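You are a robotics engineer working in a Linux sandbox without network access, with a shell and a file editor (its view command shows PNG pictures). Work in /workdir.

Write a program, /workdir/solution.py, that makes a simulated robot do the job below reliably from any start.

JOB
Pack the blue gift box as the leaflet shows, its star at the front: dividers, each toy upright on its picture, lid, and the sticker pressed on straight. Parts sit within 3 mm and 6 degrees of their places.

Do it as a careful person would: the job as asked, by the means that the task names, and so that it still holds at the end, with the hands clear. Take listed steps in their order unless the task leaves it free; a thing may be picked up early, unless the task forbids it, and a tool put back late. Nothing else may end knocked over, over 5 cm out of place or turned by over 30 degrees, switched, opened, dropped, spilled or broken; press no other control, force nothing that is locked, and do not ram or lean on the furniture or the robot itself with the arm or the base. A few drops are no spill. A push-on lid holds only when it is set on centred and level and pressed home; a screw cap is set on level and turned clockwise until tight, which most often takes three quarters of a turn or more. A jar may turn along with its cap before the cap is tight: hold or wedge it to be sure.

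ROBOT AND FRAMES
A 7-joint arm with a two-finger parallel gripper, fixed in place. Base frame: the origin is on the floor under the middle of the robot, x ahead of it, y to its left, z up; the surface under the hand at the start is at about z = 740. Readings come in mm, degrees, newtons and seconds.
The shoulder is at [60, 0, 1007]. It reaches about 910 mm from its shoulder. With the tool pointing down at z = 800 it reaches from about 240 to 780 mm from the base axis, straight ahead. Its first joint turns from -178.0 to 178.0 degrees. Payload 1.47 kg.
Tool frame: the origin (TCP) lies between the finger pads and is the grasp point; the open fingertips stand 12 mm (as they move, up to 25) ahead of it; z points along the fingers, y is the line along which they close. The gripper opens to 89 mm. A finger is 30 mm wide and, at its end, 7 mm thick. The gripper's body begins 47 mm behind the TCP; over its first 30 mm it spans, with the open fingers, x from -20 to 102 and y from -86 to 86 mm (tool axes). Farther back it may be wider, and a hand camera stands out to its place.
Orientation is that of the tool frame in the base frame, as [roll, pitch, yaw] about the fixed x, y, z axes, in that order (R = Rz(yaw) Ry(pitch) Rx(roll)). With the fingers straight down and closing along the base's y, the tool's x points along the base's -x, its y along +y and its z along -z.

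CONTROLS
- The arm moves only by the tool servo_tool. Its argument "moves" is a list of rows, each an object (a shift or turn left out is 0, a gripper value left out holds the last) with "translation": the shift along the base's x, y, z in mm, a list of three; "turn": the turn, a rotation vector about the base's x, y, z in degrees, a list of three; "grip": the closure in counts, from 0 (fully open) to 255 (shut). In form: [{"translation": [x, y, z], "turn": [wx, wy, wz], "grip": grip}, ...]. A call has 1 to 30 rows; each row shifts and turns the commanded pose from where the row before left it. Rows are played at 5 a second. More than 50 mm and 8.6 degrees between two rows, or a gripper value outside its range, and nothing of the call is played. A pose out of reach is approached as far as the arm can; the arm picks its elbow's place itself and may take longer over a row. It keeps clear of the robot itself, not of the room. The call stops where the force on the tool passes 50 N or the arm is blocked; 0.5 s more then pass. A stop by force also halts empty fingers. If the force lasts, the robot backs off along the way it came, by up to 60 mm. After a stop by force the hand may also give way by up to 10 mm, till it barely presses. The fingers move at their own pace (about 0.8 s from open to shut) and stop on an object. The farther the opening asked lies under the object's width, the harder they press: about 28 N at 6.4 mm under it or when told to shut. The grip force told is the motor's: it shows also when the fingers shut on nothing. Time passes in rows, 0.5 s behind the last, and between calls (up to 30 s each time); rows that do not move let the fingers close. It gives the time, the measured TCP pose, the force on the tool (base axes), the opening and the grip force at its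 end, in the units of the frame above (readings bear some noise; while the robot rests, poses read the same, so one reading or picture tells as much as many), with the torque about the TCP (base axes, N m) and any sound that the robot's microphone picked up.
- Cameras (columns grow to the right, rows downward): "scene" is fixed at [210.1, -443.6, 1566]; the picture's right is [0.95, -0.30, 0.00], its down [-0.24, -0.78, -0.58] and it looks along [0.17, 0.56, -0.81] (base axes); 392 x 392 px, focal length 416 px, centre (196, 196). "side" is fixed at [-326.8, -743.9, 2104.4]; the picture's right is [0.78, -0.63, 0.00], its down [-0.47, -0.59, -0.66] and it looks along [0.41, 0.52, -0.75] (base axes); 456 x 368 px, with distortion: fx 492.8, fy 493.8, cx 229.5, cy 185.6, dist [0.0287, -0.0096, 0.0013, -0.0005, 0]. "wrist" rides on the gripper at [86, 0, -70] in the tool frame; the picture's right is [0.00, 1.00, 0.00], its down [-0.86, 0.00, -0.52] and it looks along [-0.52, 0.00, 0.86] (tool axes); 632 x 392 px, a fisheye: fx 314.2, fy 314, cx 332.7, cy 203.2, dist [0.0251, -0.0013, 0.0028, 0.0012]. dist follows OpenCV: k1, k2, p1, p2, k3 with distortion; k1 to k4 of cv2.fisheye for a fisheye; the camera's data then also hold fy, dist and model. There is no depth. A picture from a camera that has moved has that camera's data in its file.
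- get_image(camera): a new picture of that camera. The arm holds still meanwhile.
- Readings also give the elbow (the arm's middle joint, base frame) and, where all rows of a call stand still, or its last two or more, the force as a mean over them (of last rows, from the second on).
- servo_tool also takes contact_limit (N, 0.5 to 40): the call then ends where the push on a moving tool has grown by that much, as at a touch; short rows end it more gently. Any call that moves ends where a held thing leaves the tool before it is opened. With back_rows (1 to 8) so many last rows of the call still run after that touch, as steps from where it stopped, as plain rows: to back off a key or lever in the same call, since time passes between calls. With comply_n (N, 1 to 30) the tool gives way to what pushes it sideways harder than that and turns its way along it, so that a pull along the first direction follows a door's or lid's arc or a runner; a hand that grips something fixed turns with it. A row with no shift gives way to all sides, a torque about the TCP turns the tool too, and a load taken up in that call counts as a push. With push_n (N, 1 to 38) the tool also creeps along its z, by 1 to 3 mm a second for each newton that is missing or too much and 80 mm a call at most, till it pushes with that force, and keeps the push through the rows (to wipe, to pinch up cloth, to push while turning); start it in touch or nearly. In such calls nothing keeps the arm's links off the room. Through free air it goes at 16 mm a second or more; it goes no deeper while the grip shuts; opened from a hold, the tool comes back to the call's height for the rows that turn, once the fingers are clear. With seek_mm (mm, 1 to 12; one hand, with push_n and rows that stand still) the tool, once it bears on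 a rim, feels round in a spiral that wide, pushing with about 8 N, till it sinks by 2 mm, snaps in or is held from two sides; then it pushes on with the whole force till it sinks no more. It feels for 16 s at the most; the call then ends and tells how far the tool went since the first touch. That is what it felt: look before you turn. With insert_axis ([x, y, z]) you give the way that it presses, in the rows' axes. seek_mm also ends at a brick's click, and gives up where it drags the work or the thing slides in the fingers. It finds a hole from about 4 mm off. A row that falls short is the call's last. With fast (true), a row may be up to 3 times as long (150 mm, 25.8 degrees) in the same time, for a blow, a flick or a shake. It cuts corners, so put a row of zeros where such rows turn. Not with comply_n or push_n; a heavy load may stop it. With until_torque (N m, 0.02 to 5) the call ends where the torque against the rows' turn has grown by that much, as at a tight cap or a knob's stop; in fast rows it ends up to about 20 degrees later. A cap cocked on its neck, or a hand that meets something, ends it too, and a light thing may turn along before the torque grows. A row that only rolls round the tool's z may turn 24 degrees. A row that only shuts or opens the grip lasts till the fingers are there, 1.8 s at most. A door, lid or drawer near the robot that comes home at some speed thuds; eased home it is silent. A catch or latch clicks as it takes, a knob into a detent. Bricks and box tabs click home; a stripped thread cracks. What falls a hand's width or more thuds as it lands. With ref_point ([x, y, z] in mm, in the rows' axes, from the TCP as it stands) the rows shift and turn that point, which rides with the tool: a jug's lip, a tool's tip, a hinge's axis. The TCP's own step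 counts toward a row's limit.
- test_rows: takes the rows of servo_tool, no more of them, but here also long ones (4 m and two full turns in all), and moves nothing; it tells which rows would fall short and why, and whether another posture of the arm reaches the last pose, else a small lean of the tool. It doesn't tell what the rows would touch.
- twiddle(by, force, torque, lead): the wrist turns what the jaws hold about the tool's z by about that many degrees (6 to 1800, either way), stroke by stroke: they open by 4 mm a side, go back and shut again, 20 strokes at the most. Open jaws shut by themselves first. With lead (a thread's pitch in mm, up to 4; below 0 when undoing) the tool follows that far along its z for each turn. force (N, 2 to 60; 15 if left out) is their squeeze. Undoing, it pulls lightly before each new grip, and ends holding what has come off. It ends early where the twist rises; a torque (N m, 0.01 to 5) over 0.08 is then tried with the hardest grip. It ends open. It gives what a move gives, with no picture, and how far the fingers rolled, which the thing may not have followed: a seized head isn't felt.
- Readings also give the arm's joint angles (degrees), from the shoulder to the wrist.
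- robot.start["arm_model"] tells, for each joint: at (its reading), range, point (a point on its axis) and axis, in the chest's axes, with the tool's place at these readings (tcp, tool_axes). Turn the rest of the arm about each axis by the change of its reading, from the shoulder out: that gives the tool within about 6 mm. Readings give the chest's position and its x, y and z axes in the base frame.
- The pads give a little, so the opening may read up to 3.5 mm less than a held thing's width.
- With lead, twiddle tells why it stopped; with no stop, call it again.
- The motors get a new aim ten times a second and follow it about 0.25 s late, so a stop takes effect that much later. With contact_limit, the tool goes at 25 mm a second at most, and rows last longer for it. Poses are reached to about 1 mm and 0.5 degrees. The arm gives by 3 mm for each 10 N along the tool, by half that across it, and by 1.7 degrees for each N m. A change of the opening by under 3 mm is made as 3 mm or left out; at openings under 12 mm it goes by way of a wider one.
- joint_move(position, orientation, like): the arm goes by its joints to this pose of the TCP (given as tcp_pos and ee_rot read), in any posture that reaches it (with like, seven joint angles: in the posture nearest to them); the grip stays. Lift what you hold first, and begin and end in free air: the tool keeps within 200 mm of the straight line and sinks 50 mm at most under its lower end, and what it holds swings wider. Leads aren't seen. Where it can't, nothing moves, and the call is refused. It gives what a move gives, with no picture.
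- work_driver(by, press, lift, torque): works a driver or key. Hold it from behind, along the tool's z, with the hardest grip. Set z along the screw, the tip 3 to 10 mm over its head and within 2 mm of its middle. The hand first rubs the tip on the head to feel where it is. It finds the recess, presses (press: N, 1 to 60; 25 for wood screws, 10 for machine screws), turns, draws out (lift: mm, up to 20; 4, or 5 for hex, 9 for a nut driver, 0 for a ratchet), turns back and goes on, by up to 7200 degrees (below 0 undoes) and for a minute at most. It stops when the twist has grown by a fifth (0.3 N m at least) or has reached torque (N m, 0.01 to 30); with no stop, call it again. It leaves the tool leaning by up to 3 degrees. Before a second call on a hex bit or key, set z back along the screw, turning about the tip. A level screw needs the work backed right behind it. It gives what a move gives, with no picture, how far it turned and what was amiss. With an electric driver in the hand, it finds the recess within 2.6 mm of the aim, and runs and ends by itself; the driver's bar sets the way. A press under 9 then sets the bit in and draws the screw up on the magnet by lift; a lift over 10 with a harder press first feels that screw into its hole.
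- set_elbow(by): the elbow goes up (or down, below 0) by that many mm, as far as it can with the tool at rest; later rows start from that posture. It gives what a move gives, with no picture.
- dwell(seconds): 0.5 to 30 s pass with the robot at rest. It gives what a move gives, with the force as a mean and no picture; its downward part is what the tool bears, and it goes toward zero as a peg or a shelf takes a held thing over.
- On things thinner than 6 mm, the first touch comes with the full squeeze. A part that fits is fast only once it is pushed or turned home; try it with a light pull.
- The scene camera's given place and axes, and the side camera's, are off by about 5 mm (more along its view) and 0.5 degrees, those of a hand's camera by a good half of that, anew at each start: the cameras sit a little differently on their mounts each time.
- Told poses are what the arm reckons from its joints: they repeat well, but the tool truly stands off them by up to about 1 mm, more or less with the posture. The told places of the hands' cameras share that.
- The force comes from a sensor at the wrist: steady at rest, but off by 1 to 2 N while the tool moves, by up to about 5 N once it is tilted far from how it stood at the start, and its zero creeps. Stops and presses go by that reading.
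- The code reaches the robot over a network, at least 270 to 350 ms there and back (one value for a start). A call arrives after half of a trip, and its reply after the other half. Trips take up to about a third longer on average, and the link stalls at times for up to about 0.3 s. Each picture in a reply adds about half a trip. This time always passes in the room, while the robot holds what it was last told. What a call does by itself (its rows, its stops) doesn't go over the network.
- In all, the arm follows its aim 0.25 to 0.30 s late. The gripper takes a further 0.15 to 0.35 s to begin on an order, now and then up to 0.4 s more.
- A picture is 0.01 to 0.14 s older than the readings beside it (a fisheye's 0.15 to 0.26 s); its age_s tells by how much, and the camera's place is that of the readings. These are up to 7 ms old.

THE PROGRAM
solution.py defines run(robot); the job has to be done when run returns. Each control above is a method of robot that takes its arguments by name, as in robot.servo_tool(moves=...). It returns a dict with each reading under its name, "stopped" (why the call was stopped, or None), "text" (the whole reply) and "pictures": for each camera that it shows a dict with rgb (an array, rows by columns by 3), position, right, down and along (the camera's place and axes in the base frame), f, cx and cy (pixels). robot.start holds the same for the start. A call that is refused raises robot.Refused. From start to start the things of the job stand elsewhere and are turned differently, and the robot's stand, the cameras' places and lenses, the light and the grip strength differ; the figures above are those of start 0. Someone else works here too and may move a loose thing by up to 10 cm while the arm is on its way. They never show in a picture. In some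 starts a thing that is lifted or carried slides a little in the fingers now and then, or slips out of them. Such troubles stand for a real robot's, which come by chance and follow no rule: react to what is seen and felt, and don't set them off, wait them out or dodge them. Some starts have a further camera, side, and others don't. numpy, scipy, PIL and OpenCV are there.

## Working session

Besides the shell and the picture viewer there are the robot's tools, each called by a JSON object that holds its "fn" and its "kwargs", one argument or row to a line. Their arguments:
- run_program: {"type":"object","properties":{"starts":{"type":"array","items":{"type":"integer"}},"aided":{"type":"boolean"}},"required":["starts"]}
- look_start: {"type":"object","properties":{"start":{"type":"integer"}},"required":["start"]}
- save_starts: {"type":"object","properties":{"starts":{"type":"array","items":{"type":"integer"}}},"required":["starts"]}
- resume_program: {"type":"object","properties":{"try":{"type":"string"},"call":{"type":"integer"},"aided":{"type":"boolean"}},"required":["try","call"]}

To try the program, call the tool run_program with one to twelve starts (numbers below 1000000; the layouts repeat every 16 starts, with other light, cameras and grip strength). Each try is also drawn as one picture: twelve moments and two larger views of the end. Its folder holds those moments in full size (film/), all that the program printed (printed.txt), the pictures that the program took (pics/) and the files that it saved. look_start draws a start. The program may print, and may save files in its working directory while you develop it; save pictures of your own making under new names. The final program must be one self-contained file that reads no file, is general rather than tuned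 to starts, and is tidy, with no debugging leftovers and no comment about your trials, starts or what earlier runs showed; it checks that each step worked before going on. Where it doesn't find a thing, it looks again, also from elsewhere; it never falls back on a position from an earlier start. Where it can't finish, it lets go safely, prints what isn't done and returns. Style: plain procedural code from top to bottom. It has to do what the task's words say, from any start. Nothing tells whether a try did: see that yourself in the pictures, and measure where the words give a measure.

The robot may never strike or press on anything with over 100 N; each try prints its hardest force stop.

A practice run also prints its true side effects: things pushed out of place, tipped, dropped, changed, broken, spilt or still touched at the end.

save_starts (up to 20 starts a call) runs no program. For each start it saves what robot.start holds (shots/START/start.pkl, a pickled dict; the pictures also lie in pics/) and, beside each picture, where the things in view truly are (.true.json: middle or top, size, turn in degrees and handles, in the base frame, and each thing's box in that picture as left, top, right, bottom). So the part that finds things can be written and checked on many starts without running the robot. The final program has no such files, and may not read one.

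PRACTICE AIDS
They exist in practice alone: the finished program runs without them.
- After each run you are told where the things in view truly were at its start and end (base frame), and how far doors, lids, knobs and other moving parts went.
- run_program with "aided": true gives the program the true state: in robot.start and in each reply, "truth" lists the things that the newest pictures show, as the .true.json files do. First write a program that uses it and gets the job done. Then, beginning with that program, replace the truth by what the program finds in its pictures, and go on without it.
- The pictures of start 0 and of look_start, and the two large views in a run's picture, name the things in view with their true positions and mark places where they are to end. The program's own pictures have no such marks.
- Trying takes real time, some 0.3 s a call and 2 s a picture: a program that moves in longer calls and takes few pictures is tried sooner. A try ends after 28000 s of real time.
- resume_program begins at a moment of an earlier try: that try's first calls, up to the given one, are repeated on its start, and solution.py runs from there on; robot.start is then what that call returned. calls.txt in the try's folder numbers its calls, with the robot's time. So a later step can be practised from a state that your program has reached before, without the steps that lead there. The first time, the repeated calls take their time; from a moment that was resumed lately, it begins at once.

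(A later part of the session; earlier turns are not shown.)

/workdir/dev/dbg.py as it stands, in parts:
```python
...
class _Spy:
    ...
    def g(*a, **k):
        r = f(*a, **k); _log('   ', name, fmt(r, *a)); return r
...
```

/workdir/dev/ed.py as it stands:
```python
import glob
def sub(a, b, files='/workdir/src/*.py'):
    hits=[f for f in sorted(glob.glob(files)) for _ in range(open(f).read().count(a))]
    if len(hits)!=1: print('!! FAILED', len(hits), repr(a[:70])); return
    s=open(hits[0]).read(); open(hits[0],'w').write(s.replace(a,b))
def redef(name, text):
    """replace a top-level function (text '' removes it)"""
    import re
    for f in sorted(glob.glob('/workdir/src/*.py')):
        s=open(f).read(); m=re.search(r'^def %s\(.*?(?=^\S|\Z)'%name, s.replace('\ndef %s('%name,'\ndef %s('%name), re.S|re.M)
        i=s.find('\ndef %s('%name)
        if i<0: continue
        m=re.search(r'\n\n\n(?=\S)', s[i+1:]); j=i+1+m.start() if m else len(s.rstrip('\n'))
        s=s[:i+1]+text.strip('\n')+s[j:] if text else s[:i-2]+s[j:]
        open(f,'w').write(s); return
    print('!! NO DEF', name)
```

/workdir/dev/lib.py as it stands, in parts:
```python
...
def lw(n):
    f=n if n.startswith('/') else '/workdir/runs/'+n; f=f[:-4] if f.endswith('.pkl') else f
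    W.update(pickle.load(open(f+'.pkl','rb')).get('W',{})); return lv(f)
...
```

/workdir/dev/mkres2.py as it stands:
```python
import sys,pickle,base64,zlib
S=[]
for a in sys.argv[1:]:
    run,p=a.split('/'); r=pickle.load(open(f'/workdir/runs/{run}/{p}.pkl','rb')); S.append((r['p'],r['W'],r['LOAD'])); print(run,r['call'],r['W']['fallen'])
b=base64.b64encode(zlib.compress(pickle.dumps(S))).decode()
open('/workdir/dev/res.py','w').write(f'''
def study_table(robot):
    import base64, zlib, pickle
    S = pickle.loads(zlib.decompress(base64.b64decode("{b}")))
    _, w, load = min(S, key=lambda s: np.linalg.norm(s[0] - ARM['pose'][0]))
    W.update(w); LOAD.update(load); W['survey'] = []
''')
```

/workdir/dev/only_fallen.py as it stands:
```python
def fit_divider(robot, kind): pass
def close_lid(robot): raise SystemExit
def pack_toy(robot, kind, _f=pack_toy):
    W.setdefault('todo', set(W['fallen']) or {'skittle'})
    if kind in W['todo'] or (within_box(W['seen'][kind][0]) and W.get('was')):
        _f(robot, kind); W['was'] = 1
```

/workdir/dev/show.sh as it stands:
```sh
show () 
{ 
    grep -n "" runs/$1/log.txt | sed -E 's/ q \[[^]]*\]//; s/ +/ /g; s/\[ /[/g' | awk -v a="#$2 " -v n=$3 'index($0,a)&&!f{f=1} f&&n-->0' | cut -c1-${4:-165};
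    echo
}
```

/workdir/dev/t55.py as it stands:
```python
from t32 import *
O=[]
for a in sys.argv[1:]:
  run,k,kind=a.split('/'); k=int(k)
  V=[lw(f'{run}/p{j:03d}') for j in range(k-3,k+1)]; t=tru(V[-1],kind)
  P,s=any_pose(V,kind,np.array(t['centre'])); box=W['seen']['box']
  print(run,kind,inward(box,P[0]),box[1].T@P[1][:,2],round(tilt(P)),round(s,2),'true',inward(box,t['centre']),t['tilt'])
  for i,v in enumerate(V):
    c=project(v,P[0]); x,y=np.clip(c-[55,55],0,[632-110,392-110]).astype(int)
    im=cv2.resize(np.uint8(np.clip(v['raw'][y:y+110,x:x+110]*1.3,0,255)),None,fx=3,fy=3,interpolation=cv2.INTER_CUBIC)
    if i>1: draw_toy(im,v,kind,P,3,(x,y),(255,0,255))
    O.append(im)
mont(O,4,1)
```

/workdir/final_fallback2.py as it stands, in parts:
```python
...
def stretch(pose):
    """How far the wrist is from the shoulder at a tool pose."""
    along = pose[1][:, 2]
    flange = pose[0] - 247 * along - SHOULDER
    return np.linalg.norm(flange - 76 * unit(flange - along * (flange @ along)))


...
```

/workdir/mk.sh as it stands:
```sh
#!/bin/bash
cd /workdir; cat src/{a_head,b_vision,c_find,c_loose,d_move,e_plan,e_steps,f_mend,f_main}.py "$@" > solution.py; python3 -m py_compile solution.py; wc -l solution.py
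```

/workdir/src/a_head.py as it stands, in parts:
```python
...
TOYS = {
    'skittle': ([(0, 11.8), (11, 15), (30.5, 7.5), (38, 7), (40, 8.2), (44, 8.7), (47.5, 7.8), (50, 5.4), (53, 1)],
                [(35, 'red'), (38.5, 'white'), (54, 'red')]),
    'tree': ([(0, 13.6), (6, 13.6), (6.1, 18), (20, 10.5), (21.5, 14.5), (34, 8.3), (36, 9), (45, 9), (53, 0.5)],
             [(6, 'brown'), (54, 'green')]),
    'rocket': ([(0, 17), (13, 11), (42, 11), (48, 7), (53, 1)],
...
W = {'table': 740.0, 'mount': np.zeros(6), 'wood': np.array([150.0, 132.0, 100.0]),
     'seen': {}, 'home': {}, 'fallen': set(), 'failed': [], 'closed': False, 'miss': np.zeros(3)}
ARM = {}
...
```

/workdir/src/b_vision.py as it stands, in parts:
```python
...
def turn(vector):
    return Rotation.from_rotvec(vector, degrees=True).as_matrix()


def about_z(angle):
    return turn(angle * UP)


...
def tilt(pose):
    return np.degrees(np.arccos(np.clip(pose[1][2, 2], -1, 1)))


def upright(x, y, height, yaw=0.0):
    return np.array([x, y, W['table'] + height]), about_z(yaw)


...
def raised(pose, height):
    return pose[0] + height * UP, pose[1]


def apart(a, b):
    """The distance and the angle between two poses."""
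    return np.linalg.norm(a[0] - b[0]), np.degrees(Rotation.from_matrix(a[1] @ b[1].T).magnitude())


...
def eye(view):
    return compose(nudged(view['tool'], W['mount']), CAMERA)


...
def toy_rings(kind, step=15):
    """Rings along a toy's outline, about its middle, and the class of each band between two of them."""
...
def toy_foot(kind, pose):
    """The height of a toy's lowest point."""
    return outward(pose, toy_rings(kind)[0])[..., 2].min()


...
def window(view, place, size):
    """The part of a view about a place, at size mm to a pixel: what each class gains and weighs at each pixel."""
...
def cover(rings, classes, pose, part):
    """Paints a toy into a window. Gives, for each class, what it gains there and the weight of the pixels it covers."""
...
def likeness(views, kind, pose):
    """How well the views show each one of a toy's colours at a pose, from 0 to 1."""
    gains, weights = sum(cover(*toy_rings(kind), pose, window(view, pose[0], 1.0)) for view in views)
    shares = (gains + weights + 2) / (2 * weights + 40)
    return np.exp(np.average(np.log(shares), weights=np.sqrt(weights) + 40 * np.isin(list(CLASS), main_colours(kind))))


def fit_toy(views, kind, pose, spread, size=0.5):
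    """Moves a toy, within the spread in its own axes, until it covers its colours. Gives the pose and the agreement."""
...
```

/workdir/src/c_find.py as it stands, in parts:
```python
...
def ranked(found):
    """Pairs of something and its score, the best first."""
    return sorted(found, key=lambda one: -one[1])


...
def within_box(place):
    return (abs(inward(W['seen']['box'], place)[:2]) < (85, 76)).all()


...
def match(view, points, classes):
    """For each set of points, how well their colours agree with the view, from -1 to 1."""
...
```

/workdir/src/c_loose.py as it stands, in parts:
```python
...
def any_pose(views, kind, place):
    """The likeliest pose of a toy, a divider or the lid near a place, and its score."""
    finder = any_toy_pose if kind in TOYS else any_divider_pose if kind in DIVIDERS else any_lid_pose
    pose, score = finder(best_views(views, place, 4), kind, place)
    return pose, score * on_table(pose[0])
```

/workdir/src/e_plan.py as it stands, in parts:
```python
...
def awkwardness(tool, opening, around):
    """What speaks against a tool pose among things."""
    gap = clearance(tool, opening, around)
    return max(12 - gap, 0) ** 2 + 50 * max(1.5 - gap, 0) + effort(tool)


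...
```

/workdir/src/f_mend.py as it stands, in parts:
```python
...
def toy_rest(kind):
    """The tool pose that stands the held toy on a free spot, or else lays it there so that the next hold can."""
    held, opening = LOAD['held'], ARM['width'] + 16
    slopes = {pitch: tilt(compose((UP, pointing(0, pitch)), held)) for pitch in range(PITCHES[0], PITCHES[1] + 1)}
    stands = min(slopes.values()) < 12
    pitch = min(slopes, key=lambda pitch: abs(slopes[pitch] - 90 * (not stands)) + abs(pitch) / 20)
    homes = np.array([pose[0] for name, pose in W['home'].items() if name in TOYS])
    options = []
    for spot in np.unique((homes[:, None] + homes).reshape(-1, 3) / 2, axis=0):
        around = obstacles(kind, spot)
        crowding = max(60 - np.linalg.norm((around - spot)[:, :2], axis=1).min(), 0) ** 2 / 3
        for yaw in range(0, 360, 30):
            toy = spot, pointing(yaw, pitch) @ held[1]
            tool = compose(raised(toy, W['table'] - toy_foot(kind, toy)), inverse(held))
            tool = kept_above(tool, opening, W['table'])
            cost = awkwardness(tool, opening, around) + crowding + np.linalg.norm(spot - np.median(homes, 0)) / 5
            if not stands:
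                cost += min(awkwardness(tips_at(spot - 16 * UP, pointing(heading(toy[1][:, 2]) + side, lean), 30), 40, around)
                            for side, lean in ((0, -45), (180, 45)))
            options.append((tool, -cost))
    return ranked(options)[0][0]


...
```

```bash
cd /workdir/dev; python3 t55.py 059_start279/35/rocket 059_start276/114/cupcake 059_start281/98/tree 059_start280/74/toadstool
```

```text
059_start279 rocket [56.57 54.69 37.25] [ 0.97 -0.    0.26] 75 0.88 true [57.06 54.11 36.9 ] 75
059_start276 cupcake [  6.26 -45.55  23.13] [0.72 0.67 0.18] 80 0.68 true [  6.75 -45.09  21.8 ] 77
059_start281 tree [ 6.76 43.39 31.13] [ 0.69 -0.52  0.51] 59 0.86 true [ 5.7  43.31 29.9 ] 61
059_start280 toadstool [ 52.02 -34.11  36.97] [-0.11 -0.67  0.74] 43 0.77 true [ 51.47 -40.32  30.6 ] 0
```

View /workdir/v/t.png

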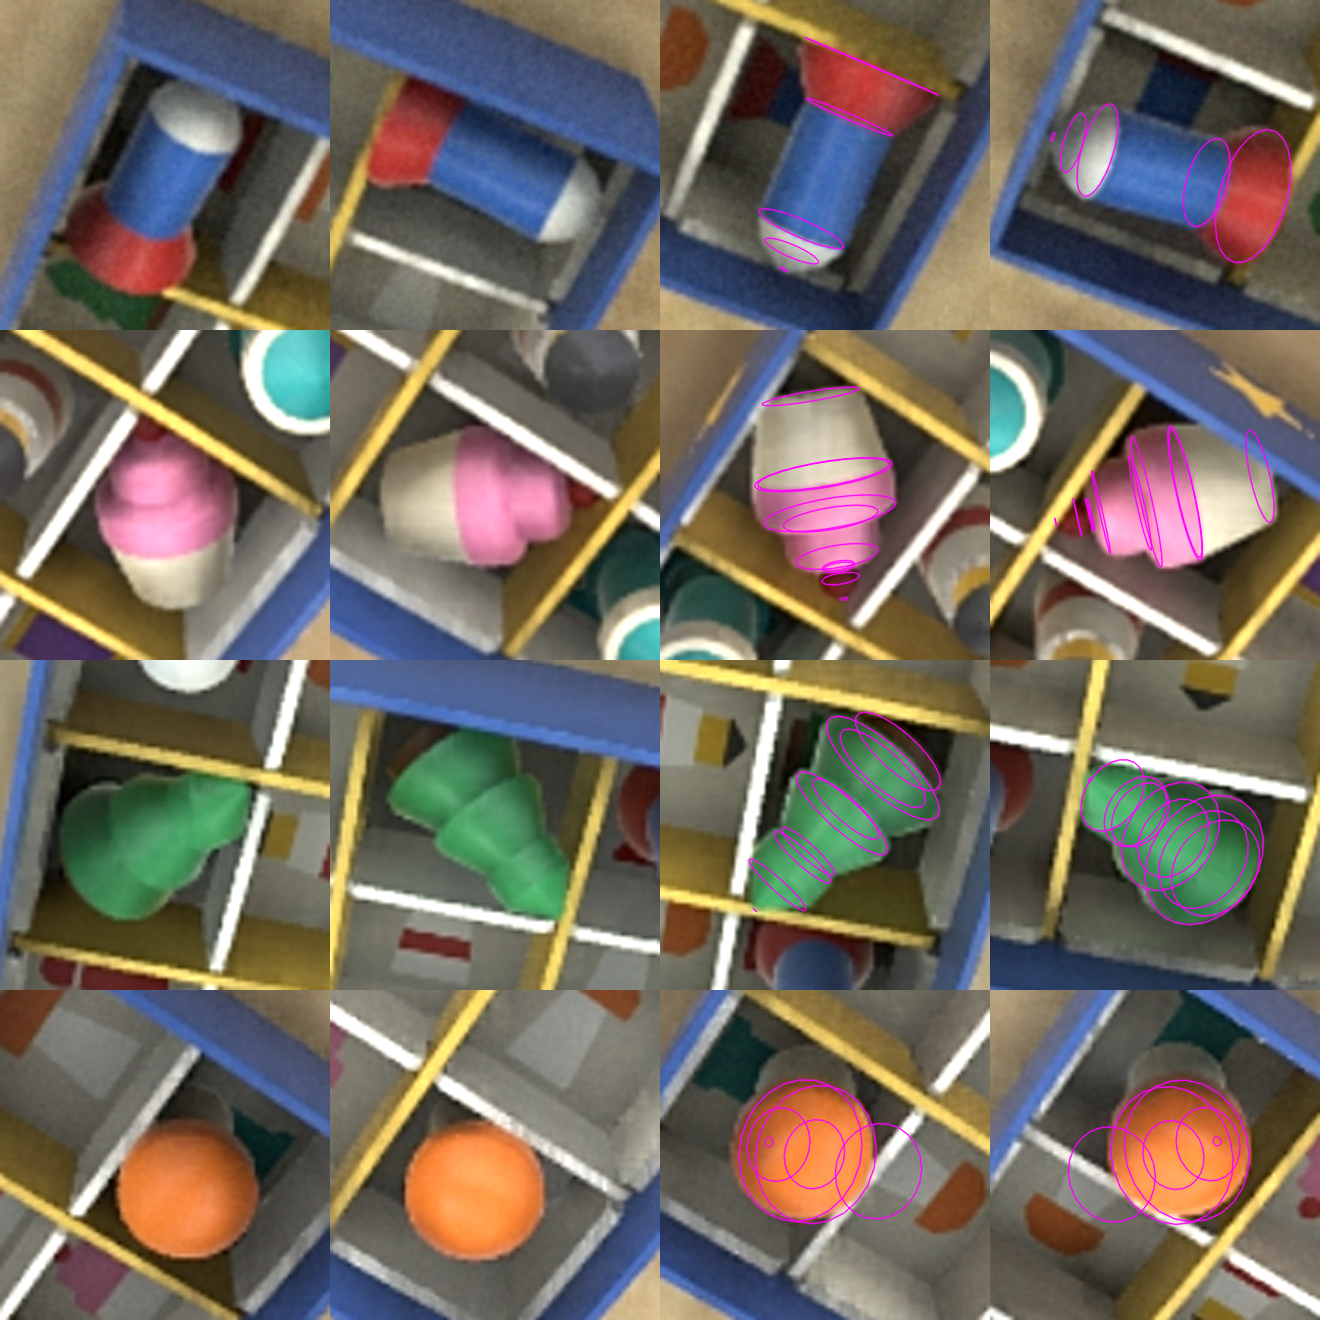

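```bash
cd /workdir; source dev/show.sh; show 059_start280 446 14 170; awk '/^#?.?#569 /{f=1} /#737 /{f=0} f' runs/059_start278/log.txt | grep -E "any_pose|close_up" | grep -v "move<\|swing<\|grip<" | awk '!/views_about/ || ++n%4==0' | cut -c1-130 | awk '$NF>0.11 || /views/'
```

```text
622: #446 920s seize<take<take [453.3, 237.0, 802.9] F [0.1, 0.4, -0.3] w 36.3
623: #447 922s grip<seize<take [453.5, 237.7, 803.5] F [-0.4, 1.6, 2.1] w 31.5
624: #448 923s move<lift<take [452.9, 237.0, 833.3] F [0.0, 0.4, -0.9] w 31.5
625: #449 925s move<lift<take [452.9, 237.2, 884.6] F [0.2, 1.0, -0.7] w 31.5
626: #450 930s carry<carry<travel [370.7, 134.0, 884.0] F [1.1, 1.3, -1.7] w 31.5
627: #451 932s carry<carry<travel [370.8, 134.1, 884.0] F [1.0, 1.4, -1.5] w 31.5
628: #452 933s move<travel<set_down [370.8, 134.1, 884.0] F [0.8, 1.3, -1.7] w 31.5
629:TROUBLE the arm fell short
630: #453 934s move<lift<free_hand [370.8, 134.1, 884.0] F [0.6, 1.5, -1.5] w 31.5
631: #454 939s carry<carry<travel [453.6, 237.2, 884.5] F [0.2, 0.3, -0.5] w 31.5
632: #455 940s move<travel<free_hand [453.1, 237.0, 877.9] F [0.2, 0.3, -0.4] w 31.5
633: #456 946s move<sink<free_hand [453.9, 236.9, 807.9] F [0.5, 0.7, -0.1] w 31.5
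634: #457 948s move<sink<free_hand [453.9, 236.6, 805.1] F [0.3, 0.5, -0.2] w 31.5 STOP 6: the force on the tool changed by
635: sink 2.7

    any_pose lighthouse [369.  168.  765.7] -> [291.2 264.3 827. ] [-153.2   38.6   41.4] 0.22
    any_pose lighthouse [573.  168.  765.7] -> [564.2 191.2 756.8] [  40.3   83.1 -159.4] 0.14
    any_pose lighthouse [524.7 217.5 765.7] -> [534.6 224.  772. ] [-2.  -0.9  0. ] 0.23
    any_pose lighthouse [626.5 -74.5 765.7] -> [641.8  12.6 797.5] [-166.9   43.3  134.3] 0.19
    any_pose lighthouse [524.4 231.9 769.7] -> [534.8 224.2 772.7] [-1.  -1.9  0. ] 0.22
    any_pose lighthouse [468.9 281.3 769.7] -> [452.  266.8 763.7] [-173.3  -17.8  179.1] 0.12
#602 p105 views_about<close_up<search 
    any_pose lighthouse [534.6 224.  772. ] -> [534.8 224.3 771.8] [-1.  -0.9  0. ] 0.39
#618 p109 views_about<close_up<search 
    any_pose lighthouse [291.2 264.3 827. ] -> [199.  343.6 829.8] [ 145.4  -31.1 -175. ] 0.18
#634 p113 views_about<close_up<search 
    any_pose lighthouse [641.8  12.6 797.5] -> [630.   30.6 793. ] [-178.2   -9.2  135.8] 0.13
    any_pose lighthouse [567.  168.  765.7] -> [564.9 186.6 756.2] [-98.3  10.9 142.6] 0.14
    any_pose lighthouse [626.5 -74.5 765.7] -> [651.   18.7 787.6] [171.7  39.2 136.6] 0.14
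#669 p123 views_about<close_up<search 
#685 p127 views_about<close_up<search 
    any_pose lighthouse [651.   18.7 787.6] -> [628.2  29.5 792.9] [-171.4   -7.2  130.2] 0.13
    any_pose lighthouse [372.  177.  765.7] -> [286.6 160.  787.4] [-143.9   33.1   35.4] 0.12
    any_pose lighthouse [524.7 217.5 765.7] -> [531.6 227.1 774.7] [7.6 9.2 0.7] 0.22
    any_pose lighthouse [524.4 231.9 769.7] -> [531.6 227.5 773.9] [5.8 8.3 0.6] 0.22
#720 p137 views_about<close_up<search 
    any_pose lighthouse [531.6 227.1 774.7] -> [534.8 224.6 772. ] [ 0.  -0.1  0. ] 0.39
#736 p141 views_about<close_up<search 
    any_pose lighthouse [286.6 160.  787.4] -> [217.7 263.6 815. ] [ 142.3  -18.3 -169.2] 0.19
```

```bash
cd /workdir/dev; cat > t59.py <<'E'
from t32 import *
def groups(pats):
    for d in sorted(sum((glob.glob(f'/workdir/runs/{p}_start*') for p in pats),[])):
        run=d.split('/')[-1]; pics=[]; seen=set()
        for l in open(d+'/log.txt'):
            m=re.match(r'#\d+ (p\d+) (\S+)',l)
            if m: pics.append((m[1],m[2]))
            m=re.match(r'\s+any_pose (\w+) \[(.*?)\]',l)
            if m and m[1] in TOYS and len(pics)>=4 and all('views_about<search' in p[1] or 'close_up' in p[1] for p in pics[-4:]):
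                place=np.array(m[2].split(),float); key=(m[1],tuple((place[:2]/15).round()))
                if key not in seen: yield run,m[1],[p[0] for p in pics[-4:]],place
                seen.add(key); pics=[]
if __name__=='__main__':
  par=int(sys.argv[1])
  for i,(run,kind,ps,place) in enumerate(groups(['051','059'])):
    if i%2!=par: continue
    V=[lw(f'{run}/{p}') for p in ps]; T=[t for v in V for t in v['rec']['truth'] if kind in t['name']]
    if not T: continue
    t=T[0]
    if np.linalg.norm((place-t['centre'])[:2])>30 or not within_box(place): continue
    P,q=any_pose(V,kind,place); rings,classes=toy_rings(kind)
    S,a=fit_toy(V,kind,upright(*P[0][:2],26+4*within_box(P[0])),(20,20,0,0,0,0),0.7)
    parts=[window(v,P[0],2.0) for v in V]; g=[sum(cover(rings[:,::2],classes,p,part)[0].sum() for part in parts) for p in (S,P)]
    print(run[-3:],ps[0],kind,'true t',t['tilt'],'z',round(t['centre'][2]-740),f"| free t{tilt(P):.0f} e{np.linalg.norm(P[0]-t['centre']):.0f} q{q:.2f} | stood e{np.linalg.norm(S[0]-t['centre']):.0f} ratio {g[0]/g[1]:.2f}",flush=True)
E
(python3 t59.py 0 > /tmp/o1 & python3 t59.py 1 > /tmp/o2; wait); cat /tmp/o1 /tmp/o2 | sort -k6,6n
```

```text
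272 p046 tree true t 0 z 30 | free t1 e1 q0.81 | stood e1 ratio 1.00
273 p033 rocket true t 0 z 66 | free t0 e1 q0.86 | stood e39 ratio -0.29
273 p077 skittle true t 0 z 30 | free t11 e3 q0.67 | stood e1 ratio 0.89
274 p033 rocket true t 0 z 30 | free t0 e1 q0.52 | stood e1 ratio 1.00
276 p048 skittle true t 0 z 30 | free t8 e2 q0.64 | stood e1 ratio 0.92
277 p032 rocket true t 0 z 88 | free t0 e2 q0.88 | stood e63 ratio -0.11
277 p042 rocket true t 0 z 30 | free t1 e1 q0.58 | stood e1 ratio 0.95
277 p068 skittle true t 0 z 30 | free t9 e2 q0.69 | stood e1 ratio 0.91
277 p090 bell true t 0 z 30 | free t2 e2 q0.67 | stood e1 ratio 0.97
277 p103 tower true t 0 z 30 | free t6 e2 q0.70 | stood e1 ratio 0.93
277 p116 cupcake true t 0 z 30 | free t1 e2 q0.69 | stood e1 ratio 0.99
278 p032 rocket true t 0 z 30 | free t1 e1 q0.55 | stood e1 ratio 0.90
278 p076 skittle true t 0 z 30 | free t5 e2 q0.64 | stood e1 ratio 0.97
278 p089 toadstool true t 0 z 30 | free t17 e5 q0.74 | stood e1 ratio 0.94
278 p102 lighthouse true t 0 z 30 | free t1 e2 q0.39 | stood e1 ratio 0.73
278 p134 lighthouse true t 0 z 30 | free t1 e2 q0.39 | stood e1 ratio 0.79
278 p173 tower true t 0 z 30 | free t4 e1 q0.71 | stood e0 ratio 0.97
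280 p032 rocket true t 0 z 66 | free t0 e1 q0.86 | stood e40 ratio -0.23
280 p048 skittle true t 0 z 30 | free t12 e4 q0.66 | stood e2 ratio 0.90
280 p071 toadstool true t 0 z 30 | free t25 e6 q0.76 | stood e1 ratio 0.94
280 p164 tower true t 0 z 30 | free t5 e2 q0.69 | stood e1 ratio 0.96
280 p111 lighthouse true t 45 z 34 | free t46 e0 q0.78 | stood e15 ratio -0.05
272 p059 skittle true t 53 z 29 | free t54 e1 q0.82 | stood e9 ratio 0.64
278 p151 bell true t 55 z 34 | free t53 e1 q0.87 | stood e7 ratio 0.08
275 p033 rocket true t 56 z 46 | free t57 e2 q0.90 | stood e18 ratio -0.11
281 p095 tree true t 61 z 30 | free t59 e1 q0.87 | stood e6 ratio 0.64
278 p189 drum true t 62 z 46 | free t63 e3 q0.86 | stood e23 ratio -0.17
275 p055 tree true t 63 z 29 | free t61 e2 q0.85 | stood e7 ratio 0.66
276 p080 tower true t 64 z 46 | free t64 e0 q0.92 | stood e18 ratio 0.27
279 p050 rocket true t 74 z 37 | free t74 e1 q0.87 | stood e9 ratio -0.18
279 p032 rocket true t 75 z 37 | free t75 e1 q0.88 | stood e10 ratio -0.14
276 p111 cupcake true t 77 z 22 | free t80 e1 q0.68 | stood e10 ratio 0.12
281 p124 tree true t 79 z 25 | free t79 e1 q0.80 | stood e6 ratio 0.66
274 p049 skittle true t 94 z 52 | free t95 e1 q0.88 | stood e22 ratio 0.29
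281 p064 rocket true t 145 z 26 | free t145 e3 q0.88 | stood e8 ratio -0.27
280 p133 bell true t 150 z 28 | free t153 e2 q0.87 | stood e16 ratio -0.10
```

```bash
cd /workdir; grep -E "^ #(44[4-9]|45[0-4]) " runs/059_start280/log.txt | cut -c1-170; grep -h "fell short" runs/0[345]*/printed.txt | sort | uniq -c | head; grep -l "fell short" runs/0[345]*/printed.txt; cd dev; python3 - <<'E'
from ed import *
redef('any_toy_pose','''
def any_toy_pose(views, kind, place):
    """The best fit of a toy about the first view's line of sight to a place, and its score. In doubt it stands."""
    rings, classes = toy_rings(kind)
    camera = eye(views[0])[0]
    leans = [about_z(yaw) @ turn([0, lean, 0]) for lean, step in ((0, 360), (45, 45), (90, 30), (135, 45), (180, 360))
             for yaw in range(0, 360, step)]

    def rated(poses, spot):
        parts = [window(view, spot, 2.0) for view in views]
        return [(pose, sum(cover(rings[:, ::2], classes, pose, part)[0].sum() for part in parts)) for pose in poses]

    starts = []
    for height in (14, 32, 50, 70, 95):
        spot = place + (camera - place) * (W['table'] + height - place[2]) / (camera[2] - place[2])
        starts += rated([(spot + shift * axes[:, 2], axes) for axes in leans for shift in (-7, 7)], spot)
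    fits = [fit_toy(views, kind, pose, (20, 20, 20, 40, 40, 0), 1.5)[0] for pose, _ in ranked(starts)[:5]]
    pose = ranked(rated([fit], fit[0])[0] for fit in fits)[0][0]
    pose, agreement = fit_toy(views, kind, pose, (20, 20, 20, 40, 40, 0), 0.7)
    score = np.sqrt(max(agreement, 0.05) * likeness(views, kind, pose)) * (toy_foot(kind, pose) < W['table'] + 82)
    standing = fit_toy(views, kind, upright(*pose[0][:2], 26 + 4 * within_box(pose[0])), (20, 20, 0, 0, 0, 0), 1.0)[0]
    (_, gain), (_, standing_gain) = rated([pose, standing], pose[0])
    return standing if standing_gain > 0.82 * gain else pose, score
''')
E
```

```text
 #444 916s move<travel<seize [453.9, 234.1, 883.6] F [0.3, 0.2, 0.1] w 36.3 q [16, 3, 13, 128, 4, 47, -139]
 #445 917s move<seize<take [454.5, 233.1, 851.4] F [0.4, 0.1, -0.2] w 36.3 q [16, 6, 13, 129, 3, 42, -138]
 #446 920s seize<take<take [453.3, 237.0, 802.9] F [0.1, 0.4, -0.3] w 36.3 q [16, 13, 12, 131, 2, 34, -137]
 #447 922s grip<seize<take [453.5, 237.7, 803.5] F [-0.4, 1.6, 2.1] w 31.5 q [16, 13, 13, 131, 2, 34, -137]
 #448 923s move<lift<take [452.9, 237.0, 833.3] F [0.0, 0.4, -0.9] w 31.5 q [16, 9, 13, 130, 3, 39, -137]
 #449 925s move<lift<take [452.9, 237.2, 884.6] F [0.2, 1.0, -0.7] w 31.5 q [15, 3, 13, 127, 4, 48, -138]
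 #450 930s carry<carry<travel [370.7, 134.0, 884.0] F [1.1, 1.3, -1.7] w 31.5 q [15, -31, 31, 172, 83, 0, -57]
 #451 932s carry<carry<travel [370.8, 134.1, 884.0] F [1.0, 1.4, -1.5] w 31.5 q [15, -31, 31, 172, 83, 0, -57]
 #452 933s move<travel<set_down [370.8, 134.1, 884.0] F [0.8, 1.3, -1.7] w 31.5 q [15, -31, 31, 172, 83, 0, -57]
 #453 934s move<lift<free_hand [370.8, 134.1, 884.0] F [0.6, 1.5, -1.5] w 31.5 q [15, -31, 31, 172, 83, 0, -57]
 #454 939s carry<carry<travel [453.6, 237.2, 884.5] F [0.2, 0.3, -0.5] w 31.5 q [-7, 4, 37, 127, 2, 47, -136]
      2 Not done: sticker, because the arm fell short.
      1 T 152 the arm fell short
      1 T 155 the arm fell short
      1 T 158 the arm fell short
      1 T 161 the arm fell short
      1 T 164 the arm fell short
      2 T 167 the arm fell short
      1 T 170 the arm fell short
      1 T 173 the arm fell short
      1 T 176 the arm fell short
runs/043_start237/printed.txt
runs/044_start253/printed.txt
runs/059_start280/printed.txt
```

```bash
cd /workdir/dev; python3 - <<'E'
from ed import *
sub('''            cost = awkwardness(tool, opening, around) + crowding + np.linalg.norm(spot - np.median(homes, 0)) / 5
''','''            cost = awkwardness(tool, opening, around) + crowding + np.linalg.norm(spot - np.median(homes, 0)) / 5
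            cost += 5 * max(240 - stretch(raised(tool, 85)), 0)
''')
E
cat > probe.py <<'E'
def follow(robot, poses, step, _f=follow, **limits):
    r = _f(robot, poses, step, **limits)
    if limits.get('contact_limit') == 6 and len(poses) == 2:
        p = robot.get_image(camera='wrist'); 
        pickle.dump(dict(pose=ARM['pose'], width=ARM['width'], poses=poses, truth=p['truth'], W={k: v for k, v in W.items() if k != 'survey'}), open(f"stop{_N['pic'] - 1:03d}.pkl", 'wb'))
        print('   short', round(apart(ARM['pose'], poses[-1])[0], 1))
    return r
E
python3 mkres2.py 059_start279/p035; cd ..; ./mk.sh dev/res.py dev/only_fallen.py dev/probe.py dev/dbg.py
```

```text
059_start279 231 {'rocket'}
2034 solution.py
```

{"fn": "resume_program", "kwargs": {
  "try": "059_start279",
  "call": 231,
  "aided": true
}}

```text
start 279: the program ran to its end; ended at 924 s after 191 calls; force stops 0; side effects: none; picture: runs/060_start279/film.png
truly, at the start (base frame, mm): toy gift box middle [441.0, 265.0, 771.0], turned -88.0 degrees; long divider middle [349.0, 466.0, 763.0], turned -86.0 degrees; short divider middle [315.0, 463.0, 763.0], turned -86.0 degrees; long divider middle [417.0, 471.0, 763.0], turned -86.0 degrees; short divider middle [383.0, 469.0, 763.0], turned -86.0 degrees; wooden skittle middle [601.0, 231.0, 766.0], turned 126.0 degrees; wooden tree middle [465.0, -116.0, 766.0], turned -129.0 degrees; wooden rocket middle [516.0, 64.0, 766.0], turned 150.0 degrees; wooden bell middle [306.0, 191.0, 766.0], turned -13.0 degrees; wooden lighthouse middle [372.0, 31.0, 766.0], turned 98.0 degrees; wooden toadstool middle [366.0, 131.0, 766.0], turned -144.0 degrees; wooden drum middle [436.0, 102.0, 763.0], turned -82.0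 degrees; wooden cupcake middle [376.0, -34.0, 766.0], turned 170.0 degrees; wooden tower middle [512.0, -15.0, 766.0], turned -24.0 degrees; ribboned lid middle [545.0, 536.0, 762.0], turned -97.0 degrees; gift sticker middle [565.0, -20.0, 816.0], turned -85.0 degrees
truly, at the end (base frame, mm): toy gift box middle [456.0, 271.0, 771.0], turned -87.0 degrees; long divider middle [480.0, 273.0, 762.0], turned -87.0 degrees; short divider middle [458.0, 244.0, 762.0], turned -177.0 degrees; long divider middle [432.0, 270.0, 762.0], turned -87.0 degrees; short divider middle [455.0, 299.0, 762.0], turned -177.0 degrees; wooden skittle middle [601.0, 231.0, 766.0], turned 126.0 degrees; wooden tree middle [465.0, -116.0, 766.0], turned -129.0 degrees; wooden rocket middle [508.0, 218.0, 770.0], turned -46.0 degrees; wooden bell middle [306.0, 191.0, 766.0], turned -13.0 degrees; wooden lighthouse middle [372.0, 31.0, 766.0], turned 98.0 degrees; wooden toadstool middle [366.0, 131.0, 766.0], turned -144.0 degrees; wooden drum middle [436.0, 102.0, 763.0], turned -82.0 degrees; wooden cupcake middle [376.0, -34.0, 766.0], turned 170.0 degrees; wooden tower middle [512.0, -15.0, 766.0], turned -24.0 degrees; ribboned lid middle [545.0, 536.0, 762.0], turned -97.0 degrees; gift sticker middle [565.0, -20.0, 816.0], turned -85.0 degrees
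S 31 rocket box z38 t75 e1 t75
 H c-4 o29 lean20 z-0.5
 N c2.3 o26 lean26 tip29 skew0
   short 9.3
T 39 the fingers met something at the rocket
S 73 rocket box z38 t74 e1 t74
 H c-3 o29 lean16 z-0.2
 N c2.7 o26 lean26 tip31 skew0
   short 8.6
T 81 the fingers met something at the rocket
S 115 rocket box z37 t75 e2 t74
 H c-4 o29 lean20 z-0.5
 N c1.4 o26 lean26 tip28 skew0
   short 3.5
S 165 rocket  z26 t0 e1 t0
toys rock 0.8/0.5 table 740.1
cpu 120 pics 43
```

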